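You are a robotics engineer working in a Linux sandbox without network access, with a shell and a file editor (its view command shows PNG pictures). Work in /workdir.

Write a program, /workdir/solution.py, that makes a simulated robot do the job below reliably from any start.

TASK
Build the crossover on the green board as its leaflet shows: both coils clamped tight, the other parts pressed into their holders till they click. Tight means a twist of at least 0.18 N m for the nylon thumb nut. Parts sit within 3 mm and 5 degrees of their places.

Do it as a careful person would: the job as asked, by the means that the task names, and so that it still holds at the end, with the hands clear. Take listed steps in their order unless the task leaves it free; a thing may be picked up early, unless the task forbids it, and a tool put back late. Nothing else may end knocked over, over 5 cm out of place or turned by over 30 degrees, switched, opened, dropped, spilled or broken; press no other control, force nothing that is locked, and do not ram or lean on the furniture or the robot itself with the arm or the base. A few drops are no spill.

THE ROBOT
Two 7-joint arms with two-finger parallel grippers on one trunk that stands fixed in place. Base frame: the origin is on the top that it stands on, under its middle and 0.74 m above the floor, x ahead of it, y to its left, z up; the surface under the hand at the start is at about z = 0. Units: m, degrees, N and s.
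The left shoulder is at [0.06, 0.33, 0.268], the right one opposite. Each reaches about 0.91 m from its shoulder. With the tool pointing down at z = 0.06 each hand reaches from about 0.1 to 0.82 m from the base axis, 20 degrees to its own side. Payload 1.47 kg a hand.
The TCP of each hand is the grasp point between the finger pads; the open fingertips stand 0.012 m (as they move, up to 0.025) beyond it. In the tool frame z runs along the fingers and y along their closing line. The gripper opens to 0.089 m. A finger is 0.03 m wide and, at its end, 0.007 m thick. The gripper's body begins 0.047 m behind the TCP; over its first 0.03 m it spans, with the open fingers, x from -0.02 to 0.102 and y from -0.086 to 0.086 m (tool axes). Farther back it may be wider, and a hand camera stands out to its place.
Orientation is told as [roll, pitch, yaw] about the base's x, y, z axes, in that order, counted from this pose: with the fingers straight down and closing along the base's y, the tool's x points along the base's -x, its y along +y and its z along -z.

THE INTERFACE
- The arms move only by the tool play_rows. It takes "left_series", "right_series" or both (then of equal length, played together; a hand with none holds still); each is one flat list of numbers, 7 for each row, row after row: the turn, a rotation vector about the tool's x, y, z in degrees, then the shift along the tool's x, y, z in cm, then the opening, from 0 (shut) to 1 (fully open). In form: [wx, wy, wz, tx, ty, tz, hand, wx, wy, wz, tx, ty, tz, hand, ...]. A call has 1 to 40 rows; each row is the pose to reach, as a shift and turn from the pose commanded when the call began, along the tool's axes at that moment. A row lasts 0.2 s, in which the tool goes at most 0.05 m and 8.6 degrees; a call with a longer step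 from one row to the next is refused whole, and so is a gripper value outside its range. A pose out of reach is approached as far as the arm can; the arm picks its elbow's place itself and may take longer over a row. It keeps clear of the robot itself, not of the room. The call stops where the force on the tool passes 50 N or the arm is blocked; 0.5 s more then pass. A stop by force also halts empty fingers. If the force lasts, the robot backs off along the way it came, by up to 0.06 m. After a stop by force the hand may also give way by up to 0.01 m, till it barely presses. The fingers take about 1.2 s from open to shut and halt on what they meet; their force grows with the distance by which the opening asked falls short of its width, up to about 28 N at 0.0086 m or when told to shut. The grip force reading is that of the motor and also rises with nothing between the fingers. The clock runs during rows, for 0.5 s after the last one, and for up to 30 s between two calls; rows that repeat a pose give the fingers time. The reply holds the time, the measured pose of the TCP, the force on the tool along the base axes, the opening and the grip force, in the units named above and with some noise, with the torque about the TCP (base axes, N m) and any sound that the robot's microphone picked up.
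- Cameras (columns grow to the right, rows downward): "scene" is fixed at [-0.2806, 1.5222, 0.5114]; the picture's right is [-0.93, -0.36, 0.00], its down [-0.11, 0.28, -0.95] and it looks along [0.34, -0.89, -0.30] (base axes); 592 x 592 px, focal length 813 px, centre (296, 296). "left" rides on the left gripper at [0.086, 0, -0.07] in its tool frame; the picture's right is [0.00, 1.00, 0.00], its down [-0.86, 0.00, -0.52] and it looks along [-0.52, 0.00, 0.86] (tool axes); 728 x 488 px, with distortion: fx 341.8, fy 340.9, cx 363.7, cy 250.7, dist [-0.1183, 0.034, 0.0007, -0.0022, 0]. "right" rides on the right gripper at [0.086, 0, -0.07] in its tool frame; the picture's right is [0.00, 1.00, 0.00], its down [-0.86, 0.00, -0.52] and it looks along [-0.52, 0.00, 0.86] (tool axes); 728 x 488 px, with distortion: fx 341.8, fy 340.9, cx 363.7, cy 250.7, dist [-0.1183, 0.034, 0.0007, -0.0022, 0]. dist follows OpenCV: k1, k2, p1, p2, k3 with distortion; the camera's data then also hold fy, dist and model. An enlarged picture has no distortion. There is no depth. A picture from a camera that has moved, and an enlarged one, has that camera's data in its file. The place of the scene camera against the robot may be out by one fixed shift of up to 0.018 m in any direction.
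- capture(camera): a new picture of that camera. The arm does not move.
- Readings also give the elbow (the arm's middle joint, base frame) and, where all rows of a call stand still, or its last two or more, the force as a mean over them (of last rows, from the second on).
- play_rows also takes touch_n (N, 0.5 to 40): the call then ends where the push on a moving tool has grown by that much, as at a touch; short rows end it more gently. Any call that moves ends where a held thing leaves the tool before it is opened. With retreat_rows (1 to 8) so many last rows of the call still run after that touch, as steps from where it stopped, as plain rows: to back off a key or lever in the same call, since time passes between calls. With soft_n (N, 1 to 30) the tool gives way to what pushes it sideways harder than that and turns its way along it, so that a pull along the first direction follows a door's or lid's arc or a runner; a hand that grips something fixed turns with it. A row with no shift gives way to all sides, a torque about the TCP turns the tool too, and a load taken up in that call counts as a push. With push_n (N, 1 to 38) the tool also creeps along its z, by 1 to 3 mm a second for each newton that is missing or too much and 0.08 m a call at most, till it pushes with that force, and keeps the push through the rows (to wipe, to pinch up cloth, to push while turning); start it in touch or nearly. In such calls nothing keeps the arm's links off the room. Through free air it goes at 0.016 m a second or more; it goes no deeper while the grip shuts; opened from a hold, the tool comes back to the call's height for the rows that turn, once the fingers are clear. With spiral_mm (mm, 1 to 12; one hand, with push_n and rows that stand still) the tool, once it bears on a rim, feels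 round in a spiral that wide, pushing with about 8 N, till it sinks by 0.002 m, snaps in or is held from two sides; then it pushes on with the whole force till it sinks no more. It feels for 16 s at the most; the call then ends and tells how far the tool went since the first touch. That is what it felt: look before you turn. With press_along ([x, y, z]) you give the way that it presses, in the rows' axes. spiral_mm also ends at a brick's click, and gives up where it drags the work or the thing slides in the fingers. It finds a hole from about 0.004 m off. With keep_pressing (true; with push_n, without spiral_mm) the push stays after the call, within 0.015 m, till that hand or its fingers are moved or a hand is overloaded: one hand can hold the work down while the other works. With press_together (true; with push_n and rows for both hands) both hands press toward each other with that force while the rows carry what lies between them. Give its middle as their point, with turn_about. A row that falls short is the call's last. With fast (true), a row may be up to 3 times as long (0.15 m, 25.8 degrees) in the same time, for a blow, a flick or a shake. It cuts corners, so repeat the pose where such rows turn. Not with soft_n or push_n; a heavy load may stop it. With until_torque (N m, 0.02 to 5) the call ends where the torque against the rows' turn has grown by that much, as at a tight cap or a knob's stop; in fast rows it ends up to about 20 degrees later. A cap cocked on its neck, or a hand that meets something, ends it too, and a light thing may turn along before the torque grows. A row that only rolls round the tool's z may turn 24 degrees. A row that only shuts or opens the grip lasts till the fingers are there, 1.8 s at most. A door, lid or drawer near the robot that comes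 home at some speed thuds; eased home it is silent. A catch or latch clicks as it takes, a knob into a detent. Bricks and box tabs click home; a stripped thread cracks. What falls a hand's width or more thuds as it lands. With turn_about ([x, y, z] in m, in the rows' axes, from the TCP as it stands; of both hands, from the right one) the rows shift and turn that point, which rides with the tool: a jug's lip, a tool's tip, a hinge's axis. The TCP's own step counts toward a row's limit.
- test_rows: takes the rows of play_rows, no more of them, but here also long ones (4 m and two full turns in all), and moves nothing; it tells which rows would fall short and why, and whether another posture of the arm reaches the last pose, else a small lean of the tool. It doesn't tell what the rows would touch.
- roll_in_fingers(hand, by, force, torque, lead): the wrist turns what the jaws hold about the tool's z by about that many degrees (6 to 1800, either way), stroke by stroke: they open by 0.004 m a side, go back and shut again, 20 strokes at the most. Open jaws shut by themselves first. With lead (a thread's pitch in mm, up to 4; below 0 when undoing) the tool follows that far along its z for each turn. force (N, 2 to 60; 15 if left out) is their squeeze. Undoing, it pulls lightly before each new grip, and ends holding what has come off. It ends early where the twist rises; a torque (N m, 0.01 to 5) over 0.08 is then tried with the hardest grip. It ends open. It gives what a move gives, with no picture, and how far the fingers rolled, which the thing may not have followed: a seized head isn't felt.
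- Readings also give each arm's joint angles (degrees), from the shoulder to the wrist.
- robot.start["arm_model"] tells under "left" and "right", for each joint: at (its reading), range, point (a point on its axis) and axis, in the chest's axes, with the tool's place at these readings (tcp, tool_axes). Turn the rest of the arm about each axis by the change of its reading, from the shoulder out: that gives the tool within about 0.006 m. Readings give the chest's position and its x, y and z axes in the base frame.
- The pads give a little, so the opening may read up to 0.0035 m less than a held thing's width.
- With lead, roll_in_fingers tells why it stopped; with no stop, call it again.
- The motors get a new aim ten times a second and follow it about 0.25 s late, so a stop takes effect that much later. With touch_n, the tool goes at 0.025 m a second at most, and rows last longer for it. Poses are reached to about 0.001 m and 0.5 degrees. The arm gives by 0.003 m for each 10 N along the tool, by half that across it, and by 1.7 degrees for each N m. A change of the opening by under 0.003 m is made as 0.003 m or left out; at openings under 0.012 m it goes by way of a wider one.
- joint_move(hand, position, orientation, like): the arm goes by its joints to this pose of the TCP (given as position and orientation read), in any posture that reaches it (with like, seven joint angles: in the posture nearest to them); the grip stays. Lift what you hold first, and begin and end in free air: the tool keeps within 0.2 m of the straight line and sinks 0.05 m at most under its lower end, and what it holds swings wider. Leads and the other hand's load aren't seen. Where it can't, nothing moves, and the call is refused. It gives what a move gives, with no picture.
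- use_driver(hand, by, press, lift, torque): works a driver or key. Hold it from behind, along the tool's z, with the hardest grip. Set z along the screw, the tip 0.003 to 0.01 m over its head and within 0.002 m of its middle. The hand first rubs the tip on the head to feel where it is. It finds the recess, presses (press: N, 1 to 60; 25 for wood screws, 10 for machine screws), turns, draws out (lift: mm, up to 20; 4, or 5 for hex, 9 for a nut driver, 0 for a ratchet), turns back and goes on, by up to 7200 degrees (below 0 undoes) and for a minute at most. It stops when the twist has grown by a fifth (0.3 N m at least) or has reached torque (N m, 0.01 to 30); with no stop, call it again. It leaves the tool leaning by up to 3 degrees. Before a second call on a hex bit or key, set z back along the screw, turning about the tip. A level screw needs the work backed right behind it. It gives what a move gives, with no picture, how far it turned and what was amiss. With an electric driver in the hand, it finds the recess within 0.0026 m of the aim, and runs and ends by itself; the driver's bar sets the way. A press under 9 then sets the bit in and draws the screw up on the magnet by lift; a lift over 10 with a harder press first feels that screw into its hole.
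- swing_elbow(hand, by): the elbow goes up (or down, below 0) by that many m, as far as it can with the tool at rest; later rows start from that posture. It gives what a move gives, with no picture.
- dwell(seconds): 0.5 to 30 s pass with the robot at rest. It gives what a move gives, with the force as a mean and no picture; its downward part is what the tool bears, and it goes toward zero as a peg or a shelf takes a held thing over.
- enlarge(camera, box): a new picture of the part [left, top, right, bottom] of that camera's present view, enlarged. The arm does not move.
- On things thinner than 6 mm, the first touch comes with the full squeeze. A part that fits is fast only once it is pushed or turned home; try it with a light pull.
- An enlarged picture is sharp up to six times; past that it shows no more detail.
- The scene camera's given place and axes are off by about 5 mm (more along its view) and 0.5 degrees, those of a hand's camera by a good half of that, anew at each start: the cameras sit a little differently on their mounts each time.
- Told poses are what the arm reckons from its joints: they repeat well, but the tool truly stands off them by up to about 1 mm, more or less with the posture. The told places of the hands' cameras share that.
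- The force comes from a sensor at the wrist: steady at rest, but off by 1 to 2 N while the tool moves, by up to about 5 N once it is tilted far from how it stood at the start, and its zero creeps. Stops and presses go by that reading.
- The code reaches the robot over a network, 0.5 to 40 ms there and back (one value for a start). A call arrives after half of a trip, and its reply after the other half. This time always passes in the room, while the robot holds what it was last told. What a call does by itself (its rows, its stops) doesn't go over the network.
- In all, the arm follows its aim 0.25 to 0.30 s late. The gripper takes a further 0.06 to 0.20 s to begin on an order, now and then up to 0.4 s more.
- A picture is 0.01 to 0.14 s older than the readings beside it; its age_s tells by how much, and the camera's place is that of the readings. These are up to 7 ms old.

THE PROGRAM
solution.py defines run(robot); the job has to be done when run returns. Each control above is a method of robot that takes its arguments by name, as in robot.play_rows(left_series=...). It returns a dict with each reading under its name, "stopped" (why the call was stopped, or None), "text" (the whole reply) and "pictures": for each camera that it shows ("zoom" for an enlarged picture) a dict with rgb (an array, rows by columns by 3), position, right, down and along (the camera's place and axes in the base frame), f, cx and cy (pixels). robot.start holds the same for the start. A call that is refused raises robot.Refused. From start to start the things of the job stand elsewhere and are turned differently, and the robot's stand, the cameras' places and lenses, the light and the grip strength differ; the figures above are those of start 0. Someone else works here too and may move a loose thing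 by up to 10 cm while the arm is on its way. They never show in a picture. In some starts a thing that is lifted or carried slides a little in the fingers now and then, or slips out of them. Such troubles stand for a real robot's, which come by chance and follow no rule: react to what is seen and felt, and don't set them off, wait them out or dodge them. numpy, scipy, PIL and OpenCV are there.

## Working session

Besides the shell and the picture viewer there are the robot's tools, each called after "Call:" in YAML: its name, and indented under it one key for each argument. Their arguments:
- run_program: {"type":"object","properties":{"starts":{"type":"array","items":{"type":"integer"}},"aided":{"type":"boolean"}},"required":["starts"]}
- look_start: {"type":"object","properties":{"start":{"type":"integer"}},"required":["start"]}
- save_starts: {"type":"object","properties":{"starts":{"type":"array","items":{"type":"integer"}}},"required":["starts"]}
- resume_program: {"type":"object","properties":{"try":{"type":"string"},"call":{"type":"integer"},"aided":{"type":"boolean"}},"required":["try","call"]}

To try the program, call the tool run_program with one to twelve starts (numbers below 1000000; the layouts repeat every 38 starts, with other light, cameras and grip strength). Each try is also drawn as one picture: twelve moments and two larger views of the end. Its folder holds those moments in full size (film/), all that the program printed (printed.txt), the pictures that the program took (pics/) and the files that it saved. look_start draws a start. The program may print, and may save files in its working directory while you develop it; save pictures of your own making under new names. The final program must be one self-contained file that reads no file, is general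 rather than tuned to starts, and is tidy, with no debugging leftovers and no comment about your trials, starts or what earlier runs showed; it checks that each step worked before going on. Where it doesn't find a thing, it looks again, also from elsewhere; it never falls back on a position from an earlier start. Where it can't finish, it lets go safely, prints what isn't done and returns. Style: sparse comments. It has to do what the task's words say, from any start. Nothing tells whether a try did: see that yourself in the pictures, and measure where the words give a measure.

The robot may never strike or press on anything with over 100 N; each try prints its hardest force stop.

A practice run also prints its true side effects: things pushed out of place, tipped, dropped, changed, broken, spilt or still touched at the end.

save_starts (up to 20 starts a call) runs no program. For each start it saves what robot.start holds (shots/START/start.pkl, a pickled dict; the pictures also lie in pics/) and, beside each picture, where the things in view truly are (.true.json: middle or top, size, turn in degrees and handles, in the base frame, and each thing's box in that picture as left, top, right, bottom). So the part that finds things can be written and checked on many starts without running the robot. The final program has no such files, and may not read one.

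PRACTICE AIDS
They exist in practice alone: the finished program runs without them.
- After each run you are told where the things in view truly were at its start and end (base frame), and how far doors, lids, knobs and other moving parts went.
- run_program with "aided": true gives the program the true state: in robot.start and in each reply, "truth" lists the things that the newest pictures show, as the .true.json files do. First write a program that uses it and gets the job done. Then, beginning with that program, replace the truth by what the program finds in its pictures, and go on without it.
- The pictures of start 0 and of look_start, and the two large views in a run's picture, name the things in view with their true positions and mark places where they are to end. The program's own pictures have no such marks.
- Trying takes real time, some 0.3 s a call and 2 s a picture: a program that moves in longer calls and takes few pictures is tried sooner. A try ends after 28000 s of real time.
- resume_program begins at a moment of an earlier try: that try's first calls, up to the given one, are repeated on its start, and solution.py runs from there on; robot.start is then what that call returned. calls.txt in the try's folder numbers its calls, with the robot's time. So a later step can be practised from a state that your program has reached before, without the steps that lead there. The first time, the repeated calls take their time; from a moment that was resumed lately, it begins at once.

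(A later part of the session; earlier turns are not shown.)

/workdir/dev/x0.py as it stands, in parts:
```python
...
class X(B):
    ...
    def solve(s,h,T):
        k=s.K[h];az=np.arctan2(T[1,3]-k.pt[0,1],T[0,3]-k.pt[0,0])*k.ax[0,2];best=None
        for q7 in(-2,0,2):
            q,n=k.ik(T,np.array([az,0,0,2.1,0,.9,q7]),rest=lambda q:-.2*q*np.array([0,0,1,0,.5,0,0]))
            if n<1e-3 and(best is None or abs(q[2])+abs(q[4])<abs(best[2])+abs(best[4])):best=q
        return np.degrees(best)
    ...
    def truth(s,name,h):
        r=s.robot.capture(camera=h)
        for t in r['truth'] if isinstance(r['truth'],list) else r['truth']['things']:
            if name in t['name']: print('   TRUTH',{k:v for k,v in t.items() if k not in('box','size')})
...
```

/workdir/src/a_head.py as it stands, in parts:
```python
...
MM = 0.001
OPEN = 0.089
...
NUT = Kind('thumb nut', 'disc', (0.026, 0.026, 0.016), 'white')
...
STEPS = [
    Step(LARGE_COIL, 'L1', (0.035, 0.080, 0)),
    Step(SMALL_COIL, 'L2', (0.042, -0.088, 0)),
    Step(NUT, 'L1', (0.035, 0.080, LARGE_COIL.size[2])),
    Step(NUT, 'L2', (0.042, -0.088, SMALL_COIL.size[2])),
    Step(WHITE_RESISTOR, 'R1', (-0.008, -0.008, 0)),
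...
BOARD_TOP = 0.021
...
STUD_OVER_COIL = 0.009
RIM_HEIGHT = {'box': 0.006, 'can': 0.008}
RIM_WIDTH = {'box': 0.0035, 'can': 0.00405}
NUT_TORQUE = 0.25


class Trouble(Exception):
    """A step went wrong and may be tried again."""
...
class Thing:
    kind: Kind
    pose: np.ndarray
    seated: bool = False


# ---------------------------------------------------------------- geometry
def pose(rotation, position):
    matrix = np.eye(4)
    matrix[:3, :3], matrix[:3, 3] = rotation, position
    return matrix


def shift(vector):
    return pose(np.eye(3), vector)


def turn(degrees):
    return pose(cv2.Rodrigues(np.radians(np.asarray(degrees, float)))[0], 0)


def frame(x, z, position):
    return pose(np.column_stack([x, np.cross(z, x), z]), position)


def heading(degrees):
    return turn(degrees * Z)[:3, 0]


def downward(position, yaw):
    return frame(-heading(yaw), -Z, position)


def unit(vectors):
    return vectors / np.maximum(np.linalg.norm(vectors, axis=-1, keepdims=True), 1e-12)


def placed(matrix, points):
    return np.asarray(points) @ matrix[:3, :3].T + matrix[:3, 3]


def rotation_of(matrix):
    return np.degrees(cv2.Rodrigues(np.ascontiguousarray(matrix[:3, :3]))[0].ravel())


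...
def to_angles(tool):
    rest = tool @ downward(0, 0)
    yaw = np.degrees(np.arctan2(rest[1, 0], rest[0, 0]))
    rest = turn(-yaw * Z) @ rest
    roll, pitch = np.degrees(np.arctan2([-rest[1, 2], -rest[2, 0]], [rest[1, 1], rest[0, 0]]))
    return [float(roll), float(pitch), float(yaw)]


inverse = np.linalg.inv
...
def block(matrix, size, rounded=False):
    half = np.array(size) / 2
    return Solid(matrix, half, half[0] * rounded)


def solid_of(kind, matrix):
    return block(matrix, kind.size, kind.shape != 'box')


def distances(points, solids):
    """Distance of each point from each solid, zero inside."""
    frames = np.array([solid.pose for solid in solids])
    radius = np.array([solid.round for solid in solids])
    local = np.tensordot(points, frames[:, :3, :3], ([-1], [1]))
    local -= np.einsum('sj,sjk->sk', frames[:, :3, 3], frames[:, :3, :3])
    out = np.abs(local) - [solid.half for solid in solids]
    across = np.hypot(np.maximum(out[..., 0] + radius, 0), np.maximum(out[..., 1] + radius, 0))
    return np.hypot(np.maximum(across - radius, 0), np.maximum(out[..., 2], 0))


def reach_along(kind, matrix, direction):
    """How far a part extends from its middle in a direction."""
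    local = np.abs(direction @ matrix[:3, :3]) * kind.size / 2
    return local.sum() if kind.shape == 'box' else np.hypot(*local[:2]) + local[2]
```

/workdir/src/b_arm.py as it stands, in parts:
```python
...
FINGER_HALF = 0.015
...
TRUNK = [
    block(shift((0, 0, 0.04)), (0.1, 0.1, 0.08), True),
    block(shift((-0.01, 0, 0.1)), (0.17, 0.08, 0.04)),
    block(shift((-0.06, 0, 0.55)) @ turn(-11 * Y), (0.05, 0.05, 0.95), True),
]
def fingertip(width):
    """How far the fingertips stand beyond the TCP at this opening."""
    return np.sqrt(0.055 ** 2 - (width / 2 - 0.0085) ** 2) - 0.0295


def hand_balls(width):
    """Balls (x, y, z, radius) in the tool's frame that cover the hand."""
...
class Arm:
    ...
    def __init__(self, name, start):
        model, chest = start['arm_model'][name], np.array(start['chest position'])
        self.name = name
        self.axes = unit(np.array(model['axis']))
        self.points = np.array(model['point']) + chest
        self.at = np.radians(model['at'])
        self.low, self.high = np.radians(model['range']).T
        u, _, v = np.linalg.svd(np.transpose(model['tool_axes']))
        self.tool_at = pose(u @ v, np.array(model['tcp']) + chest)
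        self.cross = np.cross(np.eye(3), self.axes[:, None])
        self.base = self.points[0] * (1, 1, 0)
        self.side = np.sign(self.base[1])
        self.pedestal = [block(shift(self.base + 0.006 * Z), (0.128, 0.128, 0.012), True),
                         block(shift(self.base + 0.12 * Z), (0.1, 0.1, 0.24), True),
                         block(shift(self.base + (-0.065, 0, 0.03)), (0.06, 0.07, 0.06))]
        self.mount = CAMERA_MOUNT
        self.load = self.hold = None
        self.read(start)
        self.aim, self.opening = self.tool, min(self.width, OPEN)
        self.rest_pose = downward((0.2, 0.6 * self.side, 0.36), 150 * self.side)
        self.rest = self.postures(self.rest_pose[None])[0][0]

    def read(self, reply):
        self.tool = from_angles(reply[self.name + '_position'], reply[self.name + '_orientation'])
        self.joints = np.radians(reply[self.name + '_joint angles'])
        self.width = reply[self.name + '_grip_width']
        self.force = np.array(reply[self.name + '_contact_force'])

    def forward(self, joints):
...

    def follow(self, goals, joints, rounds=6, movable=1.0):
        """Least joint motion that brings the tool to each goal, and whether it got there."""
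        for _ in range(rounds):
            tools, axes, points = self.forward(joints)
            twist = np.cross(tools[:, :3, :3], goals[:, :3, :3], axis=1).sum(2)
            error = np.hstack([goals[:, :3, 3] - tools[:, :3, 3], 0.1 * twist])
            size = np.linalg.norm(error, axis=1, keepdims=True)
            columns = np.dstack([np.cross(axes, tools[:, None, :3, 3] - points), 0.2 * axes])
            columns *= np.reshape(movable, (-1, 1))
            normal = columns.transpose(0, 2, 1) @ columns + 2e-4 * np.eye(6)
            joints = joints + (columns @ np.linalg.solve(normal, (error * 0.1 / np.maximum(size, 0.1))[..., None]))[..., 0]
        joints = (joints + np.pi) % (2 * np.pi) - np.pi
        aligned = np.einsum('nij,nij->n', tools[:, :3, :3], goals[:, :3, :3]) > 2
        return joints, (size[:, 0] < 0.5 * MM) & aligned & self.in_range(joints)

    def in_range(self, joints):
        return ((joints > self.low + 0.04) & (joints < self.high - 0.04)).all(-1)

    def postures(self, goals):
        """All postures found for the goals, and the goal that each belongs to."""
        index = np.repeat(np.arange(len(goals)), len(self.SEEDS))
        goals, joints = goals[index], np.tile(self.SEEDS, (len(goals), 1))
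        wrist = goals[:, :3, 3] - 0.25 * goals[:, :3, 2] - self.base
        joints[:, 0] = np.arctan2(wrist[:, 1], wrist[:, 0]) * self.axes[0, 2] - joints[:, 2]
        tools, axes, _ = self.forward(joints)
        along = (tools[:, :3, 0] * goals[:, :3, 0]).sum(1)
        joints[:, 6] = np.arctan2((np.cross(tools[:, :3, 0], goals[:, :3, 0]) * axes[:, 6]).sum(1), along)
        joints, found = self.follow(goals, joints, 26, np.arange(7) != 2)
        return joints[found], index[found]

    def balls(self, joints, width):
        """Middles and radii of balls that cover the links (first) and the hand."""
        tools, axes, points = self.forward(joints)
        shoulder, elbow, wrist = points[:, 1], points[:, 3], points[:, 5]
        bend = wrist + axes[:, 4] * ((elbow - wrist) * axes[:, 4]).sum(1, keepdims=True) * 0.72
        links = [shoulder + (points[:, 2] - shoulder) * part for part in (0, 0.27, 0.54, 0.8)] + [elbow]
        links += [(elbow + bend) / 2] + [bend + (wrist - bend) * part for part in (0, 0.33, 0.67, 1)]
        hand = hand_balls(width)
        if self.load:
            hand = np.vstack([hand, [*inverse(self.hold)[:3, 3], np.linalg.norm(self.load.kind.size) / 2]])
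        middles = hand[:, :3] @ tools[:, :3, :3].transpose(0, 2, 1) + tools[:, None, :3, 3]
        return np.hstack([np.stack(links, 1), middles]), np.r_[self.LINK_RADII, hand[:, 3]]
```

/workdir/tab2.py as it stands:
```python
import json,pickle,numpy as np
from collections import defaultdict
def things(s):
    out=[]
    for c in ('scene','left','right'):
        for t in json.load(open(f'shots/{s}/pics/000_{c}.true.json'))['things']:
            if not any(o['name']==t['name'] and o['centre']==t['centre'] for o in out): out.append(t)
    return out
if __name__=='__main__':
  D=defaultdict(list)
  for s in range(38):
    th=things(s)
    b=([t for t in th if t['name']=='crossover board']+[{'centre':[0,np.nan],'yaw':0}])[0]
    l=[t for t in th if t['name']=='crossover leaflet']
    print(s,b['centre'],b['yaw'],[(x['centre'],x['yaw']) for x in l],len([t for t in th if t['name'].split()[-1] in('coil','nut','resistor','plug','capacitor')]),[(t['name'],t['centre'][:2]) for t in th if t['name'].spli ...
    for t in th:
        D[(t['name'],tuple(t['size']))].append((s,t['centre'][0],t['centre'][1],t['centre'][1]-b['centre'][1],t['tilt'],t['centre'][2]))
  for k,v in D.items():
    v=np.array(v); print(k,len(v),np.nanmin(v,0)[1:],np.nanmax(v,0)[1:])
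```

View /workdir/view/a.jpg

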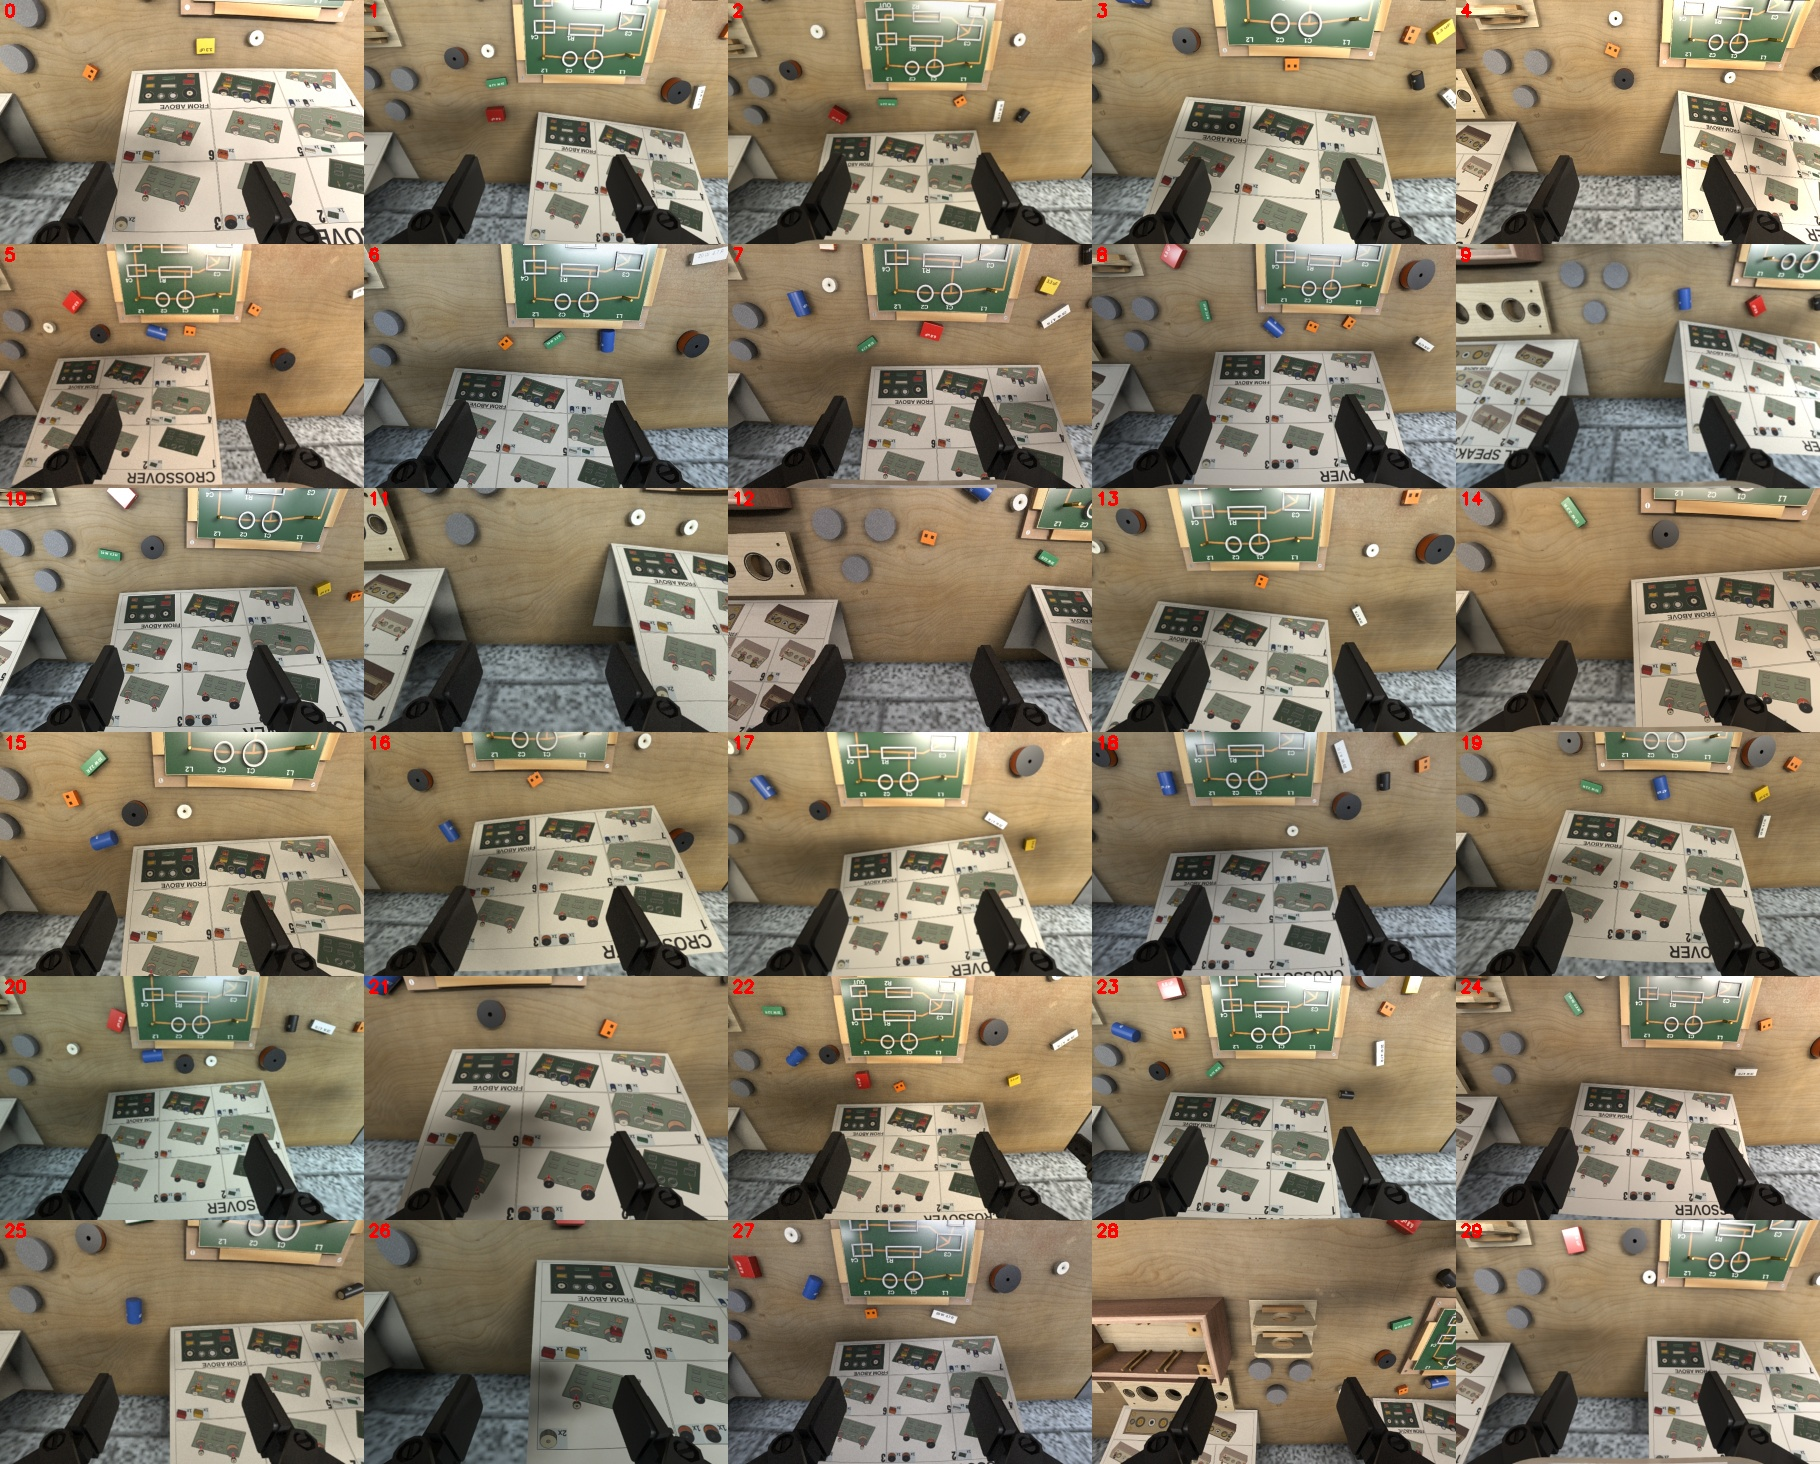

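```bash
cd /workdir
cat > src/d_motion.py <<'E'

# ---------------------------------------------------------------- moving without collisions

Way = namedtuple('Way', 'cost arm joints hover goal')
HOVER = 0.085
TRANSIT_GAP = 0.02


def board_solids(board):
    solids = [block(board @ shift(-BOARD_TOP / 2 * Z), (0.202, 0.286, BOARD_TOP))]
    for kind, _, place in STEPS:
        if kind.shape != 'disc':
            rim, height = 2 * RIM_WIDTH[kind.shape], RIM_HEIGHT[kind.shape]
            size = (kind.size[1] + rim, kind.size[0] + rim, 2 * height)
            solids.append(block(board @ shift(place), size, kind.shape == 'can'))
        elif kind is not NUT:
            solids.append(block(board @ shift(place), (0.006, 0.006, 2 * (kind.size[2] + STUD_OVER_COIL)), True))
    return solids


def leaflet_solids(foot):
    return [block(foot @ turn(LEAFLET_LEAN * Y) @ shift((0.003, 0, 0.149)), (0.016, 0.43, 0.31)),
            block(foot @ shift((0.14, 0, 0.08)), (0.12, 0.42, 0.16))]


class Mover:
    def __init__(self, robot):
        self.robot = robot
        self.arms = [Arm(name, robot.start) for name in ('left', 'right')]
        self.things, self.scenery, self.board = [], [], None
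        self.floor = SURVEY_FLOOR

    def other(self, arm):
        return self.arms[arm is self.arms[0]]

    def solids(self, skip=None):
        loads = [arm.load for arm in self.arms]
        solids = TRUNK + self.arms[0].pedestal + self.arms[1].pedestal + self.scenery
        solids += [solid_of(thing.kind, thing.pose) for thing in self.things if thing not in (skip, *loads)]
        return solids + (board_solids(self.board) if self.board is not None else [])

    def gaps(self, arm, joints, width, skip=None, neighbour=None):
        """Least distance of the arm from anything around it, and from the table."""
        middles, radii = arm.balls(joints, width)
        links = len(arm.LINK_RADII)
        hand, hand_radii = middles[:, links:], radii[links:]
        around = (distances(middles[:, 2:], self.solids(skip)).min(2) - radii[2:]).min(1)
        own = np.linalg.norm(hand[:, :, None] - middles[:, None, :4], axis=3) - hand_radii[:, None] - radii[:4]
        other = self.other(arm)
        others, other_radii = neighbour or other.balls(other.rest[None], OPEN)
        apart = np.linalg.norm(middles[:, :, None] - others[0], axis=3) - radii[:, None] - other_radii
        height = (middles[:, links - 1:, 2] - radii[links - 1:]).min(1) - self.floor
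        return np.min([around, own.min((1, 2)), apart.min((1, 2))], 0), height

    def ways(self, arm, goals, width, back=HOVER, skip=None, neighbour=None, straight=False):
        """For each goal, the best way to come to it from a hover pose; None where there is none."""
        goals = np.array(goals)
        away = unit((0 if straight else Z) - goals[:, :3, 2]) * back
        joints, index = arm.postures(goals)
        cost = 0.6 * np.abs(joints[:, 2]) + 0.4 * np.abs(joints[:, 4]) + 2 * np.maximum(0.9 - joints[:, 3], 0)
        load, arm.load = arm.load, None
        for part in (0, 0.15, 0.5, 1) if back else (0,):
            if not len(index):
                break
            stops = goals[index]
            stops[:, :3, 3] += away[index] * part
            joints, reached = arm.follow(stops, joints)
            gap, height = self.gaps(arm, joints, width, skip or load, neighbour)
            cost += 25 * np.maximum(0.012 - gap, 0)
            keep = reached & (gap > 1.5 * MM) & (height > 0.5 * MM)
            joints, index, cost = joints[keep], index[keep], cost[keep]
        arm.load = load
        cost += 0.15 * np.abs(joints - arm.joints).max(1, initial=0)
        ways = [None] * len(goals)
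        for k in np.argsort(-cost):
            i = index[k]
            ways[i] = Way(cost[k], arm, joints[k], shift(away[i]) @ goals[i], goals[i])
        return ways

    def best_way(self, *arguments, **options):
        return min(filter(None, self.ways(*arguments, **options)), key=lambda way: way.cost, default=None)

    def passable(self, arm, start, end, neighbour):
        sweep = (np.abs(end - start) * (0.7, 0.7, 0.4, 0.5, 0.3, 0.3, 0.12)).max()
        parts = np.linspace(0, 1, int(sweep / 0.02) + 3)
        path = start + parts[:, None] * (end - start)
        places = arm.forward(path)[0][:, :3, 3]
        line = places[0] + parts[:, None] * (places[-1] - places[0])
        if np.linalg.norm(places - line, axis=1).max() > 0.17 or places[:, 2].min() < line[:, 2].min() - 0.04:
            return False
        gap = np.minimum(*self.gaps(arm, path, arm.width, neighbour=neighbour))
        near_ends = np.minimum(gap[0] + 0.1 * sweep * parts, gap[-1] + 0.1 * sweep * (1 - parts)) - 3 * MM
        return (gap >= np.minimum(near_ends, TRANSIT_GAP)).all()

    def route(self, arm, end):
        """Postures that lead to the given one along clear, straight lines of the joints."""
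        start, other = arm.joints, self.other(arm)
        neighbour = other.balls(other.joints[None], other.width)
        if self.passable(arm, start, end, neighbour):
            return [end]
        random = np.random.default_rng(0)
        vias = start + random.random((400, 1)) * (end - start)
        vias[:, 1:6] += random.random((400, 1)) * (arm.rest - vias)[:, 1:6]
        vias += random.normal(0, 0.5, vias.shape) * random.random((400, 1))
        vias = vias[arm.in_range(vias) & (np.minimum(*self.gaps(arm, vias, arm.width, None, neighbour)) > 0.035)]
        vias = sorted(vias, key=lambda via: np.linalg.norm(via - start) + np.linalg.norm(end - via))
        outward, inward = [], []
        for via in vias[:120]:
            leaves, arrives = self.passable(arm, start, via, neighbour), self.passable(arm, via, end, neighbour)
            if leaves and arrives:
                return [via, end]
            outward += [via] * bool(leaves)
            inward += [via] * bool(arrives)
        for first, second in product(outward[:10], inward[:10]):
            if self.passable(arm, first, second, neighbour):
                return [first, second, end]
        raise Trouble(f'no clear route for the {arm.name} arm')

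    def call(self, control, **arguments):
        try:
            reply = getattr(self.robot, control)(**arguments)
        except self.robot.Refused as refusal:
            raise Trouble(f'{control} was refused: {refusal}') from None
        for arm in self.arms:
            arm.read(reply)
        return reply

    def check_load(self, arm):
        if arm.load and arm.width < grip_width(arm.load.kind, arm.hold) - 5 * MM:
            thing, arm.load = arm.load, None
            thing.pose, thing.lost = arm.tool @ inverse(arm.hold), True
            raise Trouble(f'the {thing.kind.name} slipped out of the {arm.name} hand')

    def travel(self, arm, joints, goal):
        for via in self.route(arm, joints):
            tool = goal if via is joints else arm.forward(via[None])[0][0]
            reply = self.call('joint_move', hand=arm.name, position=tool[:3, 3].tolist(),
                              orientation=to_angles(tool), like=np.degrees(via).tolist())
            arm.aim = arm.tool if reply['stopped'] else tool
            if reply['stopped']:
                self.grip(arm, arm.opening)
                raise Trouble(f'the {arm.name} arm was stopped: {reply["stopped"]}')
            self.check_load(arm)

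    def park(self, arm):
        if np.abs(arm.joints - arm.rest).max() > 0.15:
            self.travel(arm, arm.rest, arm.rest_pose)

    def hover(self, way):
        if not self.other(way.arm).load:
            self.park(self.other(way.arm))
        self.travel(way.arm, way.joints, way.hover)

    def move(self, arm, goal, step=0.04, pause=0, **feel):
        change = inverse(arm.aim) @ goal
        spin, way = rotation_of(change), change[:3, 3]
        count = int(np.clip(np.ceil(max(np.linalg.norm(way) / step, np.linalg.norm(spin) / 8)), 1, 40 - pause))
        parts = np.minimum(np.arange(1, count + pause + 1) / count, 1)
        rows = [float(value) for part in parts for value in (*spin * part, *way * 100 * part, arm.opening / OPEN)]
        reply = self.call('play_rows', **{arm.name + '_series': rows}, **feel)
        arm.aim = arm.tool if reply['stopped'] or 'push_n' in feel else goal
        self.check_load(arm)
        return reply

    def move_freely(self, arm, goal):
        reply = self.move(arm, goal)
        if reply['stopped'] or np.linalg.norm((arm.tool - goal)[:3, 3]) > 4 * MM:
            if arm.load:
                self.grip(arm, arm.opening)
            raise Trouble(f'the {arm.name} hand fell short: {reply["stopped"]}')

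    def grip(self, arm, opening):
        arm.opening = min(opening, OPEN)
        self.move(arm, arm.aim)

E
python3 - <<'E'
import re
p='/workdir/src/a_head.py';s=open(p).read()
s=s.replace("NUT_TORQUE = 0.25\n","NUT_TORQUE = 0.25\nLEAFLET_LEAN = 26.5\nSURVEY_FLOOR = 0.28\n").replace("    seated: bool = False\n","    seated: bool = False\n    lost: bool = False\n")
s+='''
def grip_width(kind, hold):
    return 2 * reach_along(kind, np.eye(4), hold[:3, 1])

'''
open(p,'w').write(s)
E
cat > src/e_plan.py <<'E'

# ---------------------------------------------------------------- choosing grasps

Pick = namedtuple('Pick', 'way hold')
PLAY = 0.014
TABLE_GAP = 0.0015
EXCHANGE_GAP = 0.003
EXCHANGE_PLACES = [(0.28, 0, 0.21), (0.24, 0, 0.25), (0.3, 0, 0.34)]


def seat_pose(board, step):
    return board @ frame(Y, Z, np.add(step.place, step.kind.size[2] / 2 * Z))


def spins(kind):
    """Turns about its own axis that leave a part as it is."""
    return [turn(yaw * Z) for yaw in (range(0, 360, 20) if kind.shape != 'box' else [0])]


def top_holds(kind, height=0.0):
    """Holds from above for seating a part, with the fingertips at least this far over its foot."""
    least = {'disc': 0.002 if kind is NUT else 0.005, 'box': 0.009, 'can': 0.016}[kind.shape]
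    tcp = max(least, height) - kind.size[2] / 2 + fingertip(kind.size[1])
    return [frame(side * X, -Z, tcp * Z) for side in ((1, -1) if kind.shape == 'box' else (1,))]


def is_long(kind):
    """Whether a finger of one hand fits between the other's fingers on the part's ends."""
    return kind.size[0] > 2 * FINGER_HALF + 0.01


def side_hold(kind, face):
    """Hold on the ends of a lying part that leaves its top free for the other hand."""
    length, depth, height = kind.size
    covered = height / 2 + 0.008 if is_long(kind) else height / 2 + (0.003 if kind.shape == 'can' else -0.002)
    tcp = face * (fingertip(length) + TABLE_GAP - depth / 2) * Y + (covered - height / 2 - FINGER_HALF) * Z
    return frame(-Z, -face * Y, tcp)


def taker_holds(kind, hold):
    """Holds from above that keep clear of the fingers that have the part now."""
    if abs(hold[0, 1]) < 0.95 or hold[2, 0] > -0.9 or kind.shape == 'disc':
        return []
    tip = fingertip(kind.size[0])
    edge = placed(hold, [(-FINGER_HALF, 0, tip), (-FINGER_HALF, 0, tip - kind.size[1] - 0.015)])
    height = 0 if is_long(kind) else edge[:, 2].max() + kind.size[2] / 2 + EXCHANGE_GAP
    holds = top_holds(kind, height) if height < kind.size[2] - 0.007 else []
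    return holds + [turn(180 * Z) @ hold for hold in holds if kind.shape == 'can']


def loose_grasps(thing, tilt):
    """Tool poses that close on a part along one of its level axes, tilted about that axis."""
    kind, grasps = thing.kind, []
    level = [axis for axis in thing.pose[:3, :3].T if abs(axis[2]) < 0.5]
    if kind.shape != 'box' and abs(thing.pose[2, 2]) > 0.8:
        level = [heading(yaw) for yaw in range(0, 180, 20)]
    foot = thing.pose[2, 3] - reach_along(kind, thing.pose, Z)
    for axis, side in product(level, (1, -1)):
        closing = side * unit(axis * (1, 1, 0))
        across = np.cross(Z, closing)
        tool = frame(across, -Z, 0) @ turn(tilt * Y)
        lean = np.sign(tilt) or 1
        corner = (-lean * FINGER_HALF, 0, fingertip(2 * reach_along(kind, thing.pose, closing)))
        spot = thing.pose[:3, 3] * (1, 1, 0) + (foot + TABLE_GAP) * Z - lean * across * FINGER_HALF * (1 - abs(tilt) / 45)
        grasps.append(shift(spot - placed(tool, corner)) @ tool)
    return grasps


def resting_poses(kind):
    """Ways to lie on the table from which a part can be taken on to its place."""
    if kind.shape == 'disc':
        return [np.eye(4), turn(180 * X)]
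    return [turn(90 * X), turn(-90 * X), np.eye(4)]


class Planner(Mover):
    def seating(self, arm, hold, step):
        seat = seat_pose(self.board, step)
        goals = [seat @ spin @ hold for spin in spins(step.kind)]
        return self.best_way(arm, goals, step.kind.size[1] + 0.008, straight=True)

    def seaters(self, step):
        """The holds with which each arm can seat the step's part, and how awkward that is."""
        ways = [(self.seating(arm, hold, step), hold) for arm in self.arms for hold in top_holds(step.kind)]
        return [Pick(way, hold) for way, hold in ways if way]

    def onward_picks(self, thing, poses, seaters):
        """For each pose of a part, the best pick that needs no stop on the table afterwards."""
        kind, best = thing.kind, [None] * len(poses)
        upright = poses[0][2, 2] > 0.98
        face = np.sign(poses[0][2, 1])
        if upright:
            options = [(way.arm, way.cost, spin, hold) for way, hold in seaters for spin in spins(kind)]
        elif abs(poses[0][2, 1]) > 0.98 and kind.shape != 'disc':
            options = [(self.other(way.arm), way.cost, np.eye(4), side_hold(kind, face)) for way, _ in seaters]
        else:
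            return best
        for arm in self.arms:
            mine = [(i, *option[1:]) for i in range(len(poses)) for option in options if option[0] is arm]
            if not mine:
                continue
            goals = [poses[i] @ spin @ hold for i, _, spin, hold in mine]
            ways = self.ways(arm, goals, kind.size[upright * 1] + PLAY, skip=thing)
            for way, (i, later, _, hold) in zip(ways, mine):
                if way and (best[i] is None or way.cost + later < best[i].way.cost):
                    best[i] = Pick(way._replace(cost=way.cost + later), hold)
        return best

    def laying(self, arm, thing, hold, seaters):
        """A way to lay a held part on the table so that it can be taken on from there."""
        kind, width = thing.kind, grip_width(thing.kind, hold)
        hand = hand_balls(width)[:16]
        for spot, rest in product(self.free_spots(thing, seaters), resting_poses(kind)):
            tool = rest @ hold
            if abs(tool[2, 1]) > 0.3 or tool[2, 2] > -0.35:
                continue
            height = max(reach_along(kind, rest, Z), TABLE_GAP - (placed(tool, hand[:, :3])[:, 2] - hand[:, 3]).min())
            turns = [shift(spot) @ turn(yaw * Z) for yaw in range(0, 360, 30)]
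            ways = self.ways(arm, [turned @ shift(height * Z) @ tool for turned in turns], width + PLAY, skip=thing)
            lying = shift(reach_along(kind, rest, Z) * Z) @ (np.eye(4) if kind.shape == 'disc' else rest)
            pairs = [(way, turned @ lying) for way, turned in zip(ways, turns) if way]
            if kind.shape == 'disc':
                pairs = sorted(pairs, key=lambda pair: pair[0].cost)[:1]
            picks = self.onward_picks(thing, [lies for _, lies in pairs], seaters) if pairs else []
            rated = [(way.cost + pick.way.cost, way) for (way, _), pick in zip(pairs, picks) if pick]
            if rated:
                return min(rated, key=lambda pair: pair[0])[1]
        return None

    def free_spots(self, thing, seaters):
        spots = self.bare_table()
        room = distances(spots, self.solids(thing)).min(1) - np.linalg.norm(thing.kind.size) / 2
        awkward = sum(np.maximum(np.abs(np.linalg.norm(spots - arm.base, axis=1) - 0.45) - 0.17, 0) for arm in self.arms)
        merit = np.minimum(room, 0.05) - 0.3 * awkward
        chosen = []
        for i in np.argsort(-merit):
            if room[i] > 0.015 and all(np.linalg.norm(spots[i] - spot) > 0.07 for spot in chosen):
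                chosen.append(spots[i])
        return chosen[:8]

    def choose_pick(self, thing, seaters, arms):
        """The pick that brings a part to its place soonest, if need be by way of a stop on the table."""
        usable = [seater for seater in seaters
                  if (seater.way.arm if thing.pose[2, 2] > 0.98 else self.other(seater.way.arm)) in arms]
        pick = self.onward_picks(thing, [thing.pose], usable)[0]
        if pick:
            return pick
        for tilt in (0, 15, -15, 30, -28, 45, 62):
            picks = []
            for arm, grasp in product(arms, loose_grasps(thing, tilt)):
                hold = inverse(thing.pose) @ grasp
                way = self.ways(arm, [grasp], grip_width(thing.kind, hold) + PLAY, skip=thing)[0]
                picks += [Pick(way, hold)] * bool(way)
            for pick in sorted(picks, key=lambda pick: pick.way.cost)[:4]:
                if self.laying(pick.way.arm, thing, pick.hold, seaters):
                    return pick
        return None

    def exchange(self, giver, holds):
        """Ways for both arms to meet with the part upright between them."""
        taker, kind = self.other(giver), giver.load.kind
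        for place in EXCHANGE_PLACES:
            parts = [shift(place) @ turn(yaw * Z) for yaw in range(0, 360, 15)]
            parts = [part for part in parts if (part @ giver.hold)[1, 2] * giver.side < -0.6]
            offers = self.ways(giver, [part @ giver.hold for part in parts], giver.width + PLAY, 0.06, straight=True)
            offers = [(way, part) for way, part in zip(offers, parts) if way]
            for offer, part in sorted(offers, key=lambda pair: pair[0].cost)[:3]:
                joints = giver.follow(offer.goal[None], offer.joints[None])[0]
                middles, radii = giver.balls(joints, giver.width)
                far = np.linalg.norm(middles[0] - place, axis=1) > 0.13
                for hold in holds:
                    back = kind.size[2] / 2 - hold[2, 3] + fingertip(kind.size[1]) + 0.03
                    take = self.ways(taker, [part @ hold], kind.size[1] + PLAY, back,
                                     neighbour=(middles[:, far], radii[far]), straight=True)[0]
                    if take:
                        return offer._replace(joints=joints[0], hover=offer.goal), Pick(take, hold)
        raise Trouble('the hands find no place to meet')

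E
cat > dev/offline.py <<'E'
# offline planner check on all layouts (kinematics only)
import sys,pickle,time,json,types
sys.path.insert(0,'/workdir')
src=''.join(open('/workdir/src/'+f).read() for f in('a_head.py','b_arm.py','d_motion.py','e_plan.py'))
exec(src)
exec(open('/workdir/dev/truth.py').read())
np.set_printoptions(precision=3,suppress=True,linewidth=150)
class P(Planner):
    def bare_table(s):
        g=np.array([(x,y,0) for x in np.arange(.12,.5,.02) for y in np.arange(-.33,.4,.02)+s.board[1,3]]);return g
def load(s):
    st=pickle.load(open(f'/workdir/shots/{s}/start.pkl','rb'));c=P(types.SimpleNamespace(start=st));c.floor=0
    th=json.load(open(f'/workdir/dev/layouts/{s}.json'))
    for t in th:
        k=kind_of(t)
        if k: c.things.append(Thing(k,pose_of(t)))
        if t['name']=='crossover board': c.board=shift((*t['centre'][:2],BOARD_TOP))
        if t['name']=='crossover leaflet': c.scenery=leaflet_solids(leaflet_of(t))
    for a in c.arms:a.joints=a.rest
    return c
def go(c,way):
    o=c.other(way.arm);n=0
    if not o.load and abs(o.joints-o.rest).max()>.15: n+=len(c.route(o,o.rest));o.joints=o.rest
    r=c.route(way.arm,way.joints);way.arm.joints=way.joints;return '+'*(len(r)-1)+('F' if abs(way.joints[4])>2.1 else '')
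if __name__=='__main__':
  for s in map(int,sys.argv[1:]):
    c=load(s);out=[];t0=time.process_time()
    if c.board is None: print(s,'no board');continue
    for step in STEPS:
        S=c.seaters(step);o=step.label+':'
        ts=[t for t in c.things if t.kind is step.kind and not t.seated]
        if not ts: out.append(o+'missing');continue
        if not S: out.append(o+'NOSEAT');continue
        try:
          for it in range(3):
            ps=[(c.onward_picks(t,[t.pose],S)[0],t) for t in ts];ps=[p for p in ps if p[0]]
            pick,t=min(ps,key=lambda p:p[0].way.cost) if ps else (c.choose_pick(ts[0],S,c.arms),ts[0])
            if not pick: o+='NOPICK%s'%t.pose[:2,3];break
            a=pick.way.arm;o+=a.name[0]+go(c,pick.way);a.load,a.hold=t,pick.hold
            if not ps:
                w=c.laying(a,t,a.hold,S);o+='~%d'%np.degrees(np.arccos(-pick.way.goal[2,2]-1e-9))+go(c,w);t.pose=w.goal@inverse(a.hold);a.load=None;continue
            if a.hold[2,2]>-.9:
                b=c.other(a);H=[h for h in taker_holds(t.kind,a.hold) if c.seating(b,h,step)]
                off,tk=c.exchange(a,H);o+='x'*(1+[p[2] for p in EXCHANGE_PLACES].index(round((off.goal@inverse(a.hold))[2,3],2)))+go(c,off)+go(c,tk.way);b.load,b.hold=t,tk.hold;a.load=None
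                b.joints=b.follow(tk.way.goal[None],b.joints[None])[0][0];a.joints=a.follow((off.goal@shift(-.06*Z))[None],a.joints[None])[0][0];a=b
            o+='s'+go(c,c.seating(a,a.hold,step));a.load=None;t.seated=True;t.pose=seat_pose(c.board,step);break
        except Trouble as e:
            o+='!'+str(e)
            for a in c.arms:a.load=None;a.joints=a.rest
        out.append(o)
    print(s,'%.0fs'%(time.process_time()-t0),' '.join(out),flush=True)
E
cat > dev/truth.py <<'E'

def kind_of(t):
    for k in {s.kind for s in STEPS}:
        if np.allclose(k.size, t['size'], atol=1e-4) and t['name'].split()[-1] in ('coil', 'nut', 'resistor', 'plug', 'capacitor'):
            return k


def pose_of(t):
    P = shift(t['centre']) @ turn(t['yaw'] * Z)
    if kind_of(t).shape == 'disc' and not 20 < t['tilt'] < 160:
        return P
    return P @ turn(t['tilt'] * X)


def leaflet_of(t):
    return shift((*t['centre'][:2], 0)) @ turn((t['yaw'] + 90) * Z) @ shift(-0.0965 * X)

E
mkdir -p dev/layouts; python3 - <<'E'
import json,sys
sys.path.insert(0,'/workdir')
from tab2 import things
for s in range(38): json.dump(things(s),open(f'/workdir/dev/layouts/{s}.json','w'))
E
export OMP_NUM_THREADS=1 OPENBLAS_NUM_THREADS=1; python3 dev/offline.py 0 1 2 3
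```

```text
0 46s L1:ls L2:ls L1:ls L2:ls R1:lx++s R2:l+x++s IN:lx++s OUT:l+x++s C3:!no clear route for the left arm C4:r+x+s C1:!no clear route for the left arm C2:l~0rx+s
1 39s L1:ls+ L2:ls L1:ls L2:r+s R1:lx+s R2:l+x++s IN:lx+s OUT:r+F~0+lx++s C3:l+x++s C4:rx+s C1:lx++s C2:rx++s
2 37s L1:r+s L2:rs L1:rs L2:rs R1:l+x+s R2:l+x++s IN:rx++s OUT:l~0r+x++s C3:rx++s C4:missing C1:r+Fx++s C2:lx+s
3 46s L1:ls L2:rs L1:rs L2:r~28+rs R1:rx++s R2:l~0+r+x+s IN:r+x++s OUT:NOPICK[ 0.414 -0.242] C3:r~15+rx+s C4:lx+s C1:rx++s C2:lx+s
```

```bash
cd /workdir; export OMP_NUM_THREADS=1 OPENBLAS_NUM_THREADS=1; python3 -m cProfile -s cumtime dev/offline.py 1 | head -30 | cut -c1-130
```

```text
1 44s L1:ls+ L2:ls L1:ls L2:r+s R1:lx+s R2:l+x++s IN:lx+s OUT:r+F~0+lx++s C3:l+x++s C4:rx+s C1:lx++s C2:rx++s
         2481738 function calls (2479075 primitive calls) in 51.764 seconds

   Ordered by: cumulative time

   ncalls  tottime  percall  cumtime  percall filename:lineno(function)
    127/1    0.041    0.000   51.787   51.787 {built-in method builtins.exec}
        1    0.004    0.004   51.787   51.787 offline.py:1(<module>)
      784    6.634    0.008   34.797    0.044 <string>:314(gaps)
      126    0.178    0.001   30.159    0.239 <string>:327(ways)
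       42    0.004    0.000   20.491    0.488 offline.py:21(go)
       56    0.018    0.000   20.486    0.366 <string>:367(route)
       64    0.015    0.000   18.204    0.284 <string>:524(seating)
       64    0.003    0.000   18.108    0.283 <string>:352(best_way)
      611    2.160    0.004   14.522    0.024 <string>:230(follow)
      786   13.001    0.017   14.444    0.018 <string>:134(distances)
    31109    4.623    0.000   10.902    0.000 _linalg.py:2623(norm)
       12    0.001    0.000    9.799    0.817 <string>:529(seaters)
       18    0.007    0.000    8.519    0.473 <string>:534(onward_picks)
      128    0.033    0.000    8.172    0.064 <string>:248(postures)
     8031    7.083    0.001    7.984    0.001 <string>:218(forward)
      402    0.095    0.000    7.553    0.019 <string>:355(passable)
    23829    6.942    0.000    6.942    0.000 {method 'reduce' of 'numpy.ufunc' objects}
    12768    1.243    0.000    3.178    0.000 numeric.py:1556(cross)
        2    0.001    0.001    2.861    1.431 <string>:556(laying)
        8    0.007    0.001    2.637    0.330 <string>:606(exchange)
        1    0.001    0.001    2.112    2.112 <string>:588(choose_pick)
     1275    0.432    0.000    2.092    0.002 <string>:260(balls)
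    38304    0.450    0.000    1.621    0.000 numeric.py:1482(moveaxis)
      786    1.262    0.002    1.345    0.002 numeric.py:1002(tensordot)
```

```bash
cd /workdir; python3 - <<'E'
p='src/a_head.py';s=open(p).read()
a=s.index('def distances');b=s.index('def reach_along')
s=s[:a]+'''def distances(points, solids):
    """Distance of each point from each solid, zero inside."""
    frames = inverse([solid.pose for solid in solids]).astype(np.float32)
    radius = np.float32([solid.round for solid in solids])
    core = np.float32([solid.half - (solid.round, solid.round, 0) for solid in solids])
    flat = np.float32(points).reshape(-1, 3)
    x, y, z = (np.maximum(np.abs(flat @ frames[:, i, :3].T + frames[:, i, 3]) - core[:, i], 0) ** 2 for i in range(3))
    return np.sqrt(np.maximum(np.sqrt(x + y) - radius, 0) ** 2 + z).reshape(*np.shape(points)[:-1], len(solids))


def ball_gaps(middles, radii, others, other_radii):
    """Least gap between two sets of balls, for each row of the first."""
    squares = (middles ** 2).sum(2)[..., None] + (others ** 2).sum(2)[:, None] - 2 * middles @ others.transpose(0, 2, 1)
    return ((np.sqrt(np.abs(squares)) - other_radii).min(2) - radii).min(1)


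'''+s[b:]
open(p,'w').write(s)
p='src/d_motion.py';s=open(p).read()
a=s.index("        hand, hand_radii = middles");b=s.index("    def ways(")
s=s[:a]+'''        other = self.other(arm)
        others, other_radii = neighbour or other.balls(other.rest[None], OPEN)
        lowest = (middles[..., 2] - radii).min(initial=1)
        solids = [solid for solid in self.solids(skip) if solid.pose[2, 3] + np.linalg.norm(solid.half) > lowest - 0.04]
        gaps = [(distances(middles[:, 2:], solids).min(2) - radii[2:]).min(1),
                ball_gaps(middles[:, links:], radii[links:], middles[:, :4], radii[:4]),
                ball_gaps(middles[:, -COARSE:], radii[-COARSE:], others, other_radii),
                ball_gaps(middles[:, :links], radii[:links], others, other_radii)]
        return np.min(gaps, 0), (middles[..., 2] - radii).min(1) - self.floor

'''+s[b:]
s=s.replace('''                ball_gaps(middles[:, -COARSE:], radii[-COARSE:], others, other_radii),
                ball_gaps(middles[:, :links], radii[:links], others, other_radii)]''','''                ball_gaps(middles[:, radii > 0.004], radii[radii > 0.004],
                          others[:, other_radii > 0.004], other_radii[other_radii > 0.004])]''')
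s=s.replace("joints, reached = arm.follow(stops, joints)","joints, reached = arm.follow(stops, joints, 4 if part else 1)")
s=s.replace('''        vias = start + random.random((400, 1)) * (end - start)
        vias[:, 1:6] += random.random((400, 1)) * (arm.rest - vias)[:, 1:6]
        vias += random.normal(0, 0.5, vias.shape) * random.random((400, 1))
''','''        along, raised, astray = random.random((3, 200, 1))
        vias = start + (0.2 + 0.6 * along) * (end - start)
        vias[:, 1:6] += raised * (arm.rest - vias)[:, 1:6]
        vias += random.normal(0, 0.6, vias.shape) * astray ** 2
''')
open(p,'w').write(s)
p='src/b_arm.py';s=open(p).read()
a=s.index("        index = np.repeat(np.arange(len(goals))");b=s.index("    def balls(")
s=s[:a]+'''        lines, line_of = np.unique(goals[:, :3, 2:].round(5) + 0.0, axis=0, return_inverse=True)
        seeds = len(self.SEEDS)
        lines, joints = np.repeat(lines, seeds, 0), np.tile(self.SEEDS, (len(lines), 1))
        wrist = lines[..., 1] - 0.25 * lines[..., 0] - self.base
        joints[:, 0] = np.arctan2(wrist[:, 1], wrist[:, 0]) * self.axes[0, 2] - joints[:, 2]
        for _ in range(20):
            tools, axes, points = self.forward(joints)
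            pointing = tools[:, None, :3, 2]
            error = np.hstack([lines[..., 1] - tools[:, :3, 3], 0.2 * (lines[..., 0] - pointing[:, 0])])
            columns = np.dstack([np.cross(axes, tools[:, None, :3, 3] - points), 0.2 * np.cross(axes, pointing)])
            columns[:, 2] = 0
            joints = joints + self.least_motion(columns, error)
        index = np.repeat(np.arange(len(goals)), seeds)
        rows = line_of.ravel()[index] * seeds + np.tile(np.arange(seeds), len(goals))
        have, want, joints = tools[rows, :3, 0], goals[index, :3, 0], joints[rows]
        joints[:, 6] += np.arctan2((np.cross(have, want) * axes[rows, 6]).sum(1), (have * want).sum(1))
        joints = (joints + np.pi) % (2 * np.pi) - np.pi
        found = (np.linalg.norm(error[rows], axis=1) < 0.5 * MM) & self.in_range(joints)
        return joints[found], index[found]

'''+s[b:]
a=s.index("    def follow(");b=s.index("    def in_range(")
s=s[:a]+'''    @staticmethod
    def least_motion(columns, error):
        error = error * 0.1 / np.maximum(np.linalg.norm(error, axis=1, keepdims=True), 0.1)
        normal = columns.transpose(0, 2, 1) @ columns + 2e-4 * np.eye(6)
        return (columns @ np.linalg.solve(normal, error[..., None]))[..., 0]

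    def follow(self, goals, joints, rounds=6):
        """Postures that rows lead to from these, and whether they reach the goals."""
        for _ in range(rounds):
            tools, axes, points = self.forward(joints)
            twist = np.cross(tools[:, :3, :3], goals[:, :3, :3], axis=1).sum(2)
            error = np.hstack([goals[:, :3, 3] - tools[:, :3, 3], 0.1 * twist])
            columns = np.dstack([np.cross(axes, tools[:, None, :3, 3] - points), 0.2 * axes])
            joints = joints + self.least_motion(columns, error)
        return joints, (np.linalg.norm(error, axis=1) < MM) & self.in_range(joints)

'''+s[b:]
s=s.replace("downward((0.2, 0.6 * self.side, 0.36), 150 * self.side)","downward((0.24, 0.54 * self.side, 0.4), 170 * self.side)")
open(p,'w').write(s)
E
export OMP_NUM_THREADS=1 OPENBLAS_NUM_THREADS=1; python3 -m cProfile -s cumtime dev/offline.py 1 | head -24 | cut -c1-130
```

```text
1 16s L1:ls+ L2:ls L1:ls L2:r+s R1:lxs R2:l+x+s IN:lxs OUT:r+F~0+lx+s C3:l+x+s C4:rxs C1:lx+s C2:rx+s
         2010629 function calls (2007966 primitive calls) in 18.904 seconds

   Ordered by: cumulative time

   ncalls  tottime  percall  cumtime  percall filename:lineno(function)
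    127/1    0.045    0.000   18.927   18.927 {built-in method builtins.exec}
        1    0.004    0.004   18.927   18.927 offline.py:1(<module>)
      126    0.189    0.002   14.608    0.116 <string>:344(ways)
      749    0.540    0.001    8.962    0.012 <string>:330(gaps)
       64    0.010    0.000    8.439    0.132 <string>:542(seating)
       64    0.002    0.000    8.331    0.130 <string>:369(best_way)
       12    0.001    0.000    4.792    0.399 <string>:547(seaters)
     5738    3.846    0.001    4.444    0.001 <string>:223(forward)
      128    0.318    0.002    4.243    0.033 <string>:254(postures)
       18    0.011    0.001    4.190    0.233 <string>:552(onward_picks)
      486    0.215    0.000    3.757    0.008 <string>:241(follow)
       42    0.003    0.000    3.090    0.074 offline.py:21(go)
       56    0.012    0.000    3.086    0.055 <string>:384(route)
     1498    2.094    0.001    2.707    0.002 <string>:144(ball_gaps)
      751    0.711    0.001    2.651    0.004 <string>:134(distances)
      312    0.058    0.000    2.225    0.007 <string>:372(passable)
     8682    0.796    0.000    2.008    0.000 numeric.py:1556(cross)
     1243    0.360    0.000    1.828    0.001 <string>:276(balls)
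```

```bash
cd /workdir
cat > dev/survey0.py <<'E'

import pickle, json, time
def run(robot):
    c = Planner(robot); log = []; seen = []
    def pic(arm, tag):
        r = robot.capture(camera=arm.name); p = r['pictures'][arm.name]
        tr = r['truth'] if isinstance(r['truth'], list) else r['truth']['things']
        for t in tr:
            if not any(o['name'] == t['name'] and o['centre'] == t['centre'] for o in seen): seen.append(t)
        log.append(dict(pic=p, arm=arm.name, tool=arm.tool, tag=tag, joints=[a.joints for a in c.arms], widths=[a.width for a in c.arms], truth=tr))
    for arm in c.arms:
        pic(arm, 'start')
        c.move(arm, shift((0.36 - arm.tool[2, 3]) * Z) @ arm.aim)
    for arm in c.arms:
        s = arm.side
        for x, y, yaw in ((.3, .2, 0), (.28, .3, -90), (.44, .25, 180), (.22, .1, 180), (.44, .58, 180), (.2, .6, 180), (.28, .45, 90)):
            way = c.best_way(arm, [downward((x, y * s, .36), (yaw + d) * s) for d in ((0, 15, -15) if yaw == 0 else (0,))], OPEN, 0)
            if not way: print('no view', arm.name, x, y, yaw); continue
            c.hover(way); pic(arm, 'survey')
    c.floor = 0
    for t in seen:
        if kind_of(t): c.things.append(Thing(kind_of(t), pose_of(t)))
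        if t['name'] == 'crossover board': c.board = shift((*t['centre'][:2], BOARD_TOP))
        if t['name'] == 'crossover leaflet': c.scenery = leaflet_solids(leaflet_of(t))
    for arm in c.arms[::-1]:
        to = unit((arm.base - c.board[:3, 3]) * (1, 1, 0))
        for yaw in (90, 180, -90):
            for d in (0, .04, .08, .12, .16, -.04, -.08):
                way = c.best_way(arm, [downward(c.board[:3, 3] + to * d + .16 * Z, yaw)], OPEN, 0)
                if way and way.cost < 1.6: break
            if not way: print('no board view', arm.name, yaw); continue
            c.hover(way); pic(arm, 'board')
    pickle.dump(dict(log=log, model=robot.start['arm_model']), open('log.pkl', 'wb')); json.dump(seen, open('seen.json', 'w'))
    print(len(c.things), 'things, cpu', round(time.process_time()))
E
cat src/a_head.py src/b_arm.py src/d_motion.py src/e_plan.py dev/truth.py dev/survey0.py > solution.py
```

```text
(no output)
```

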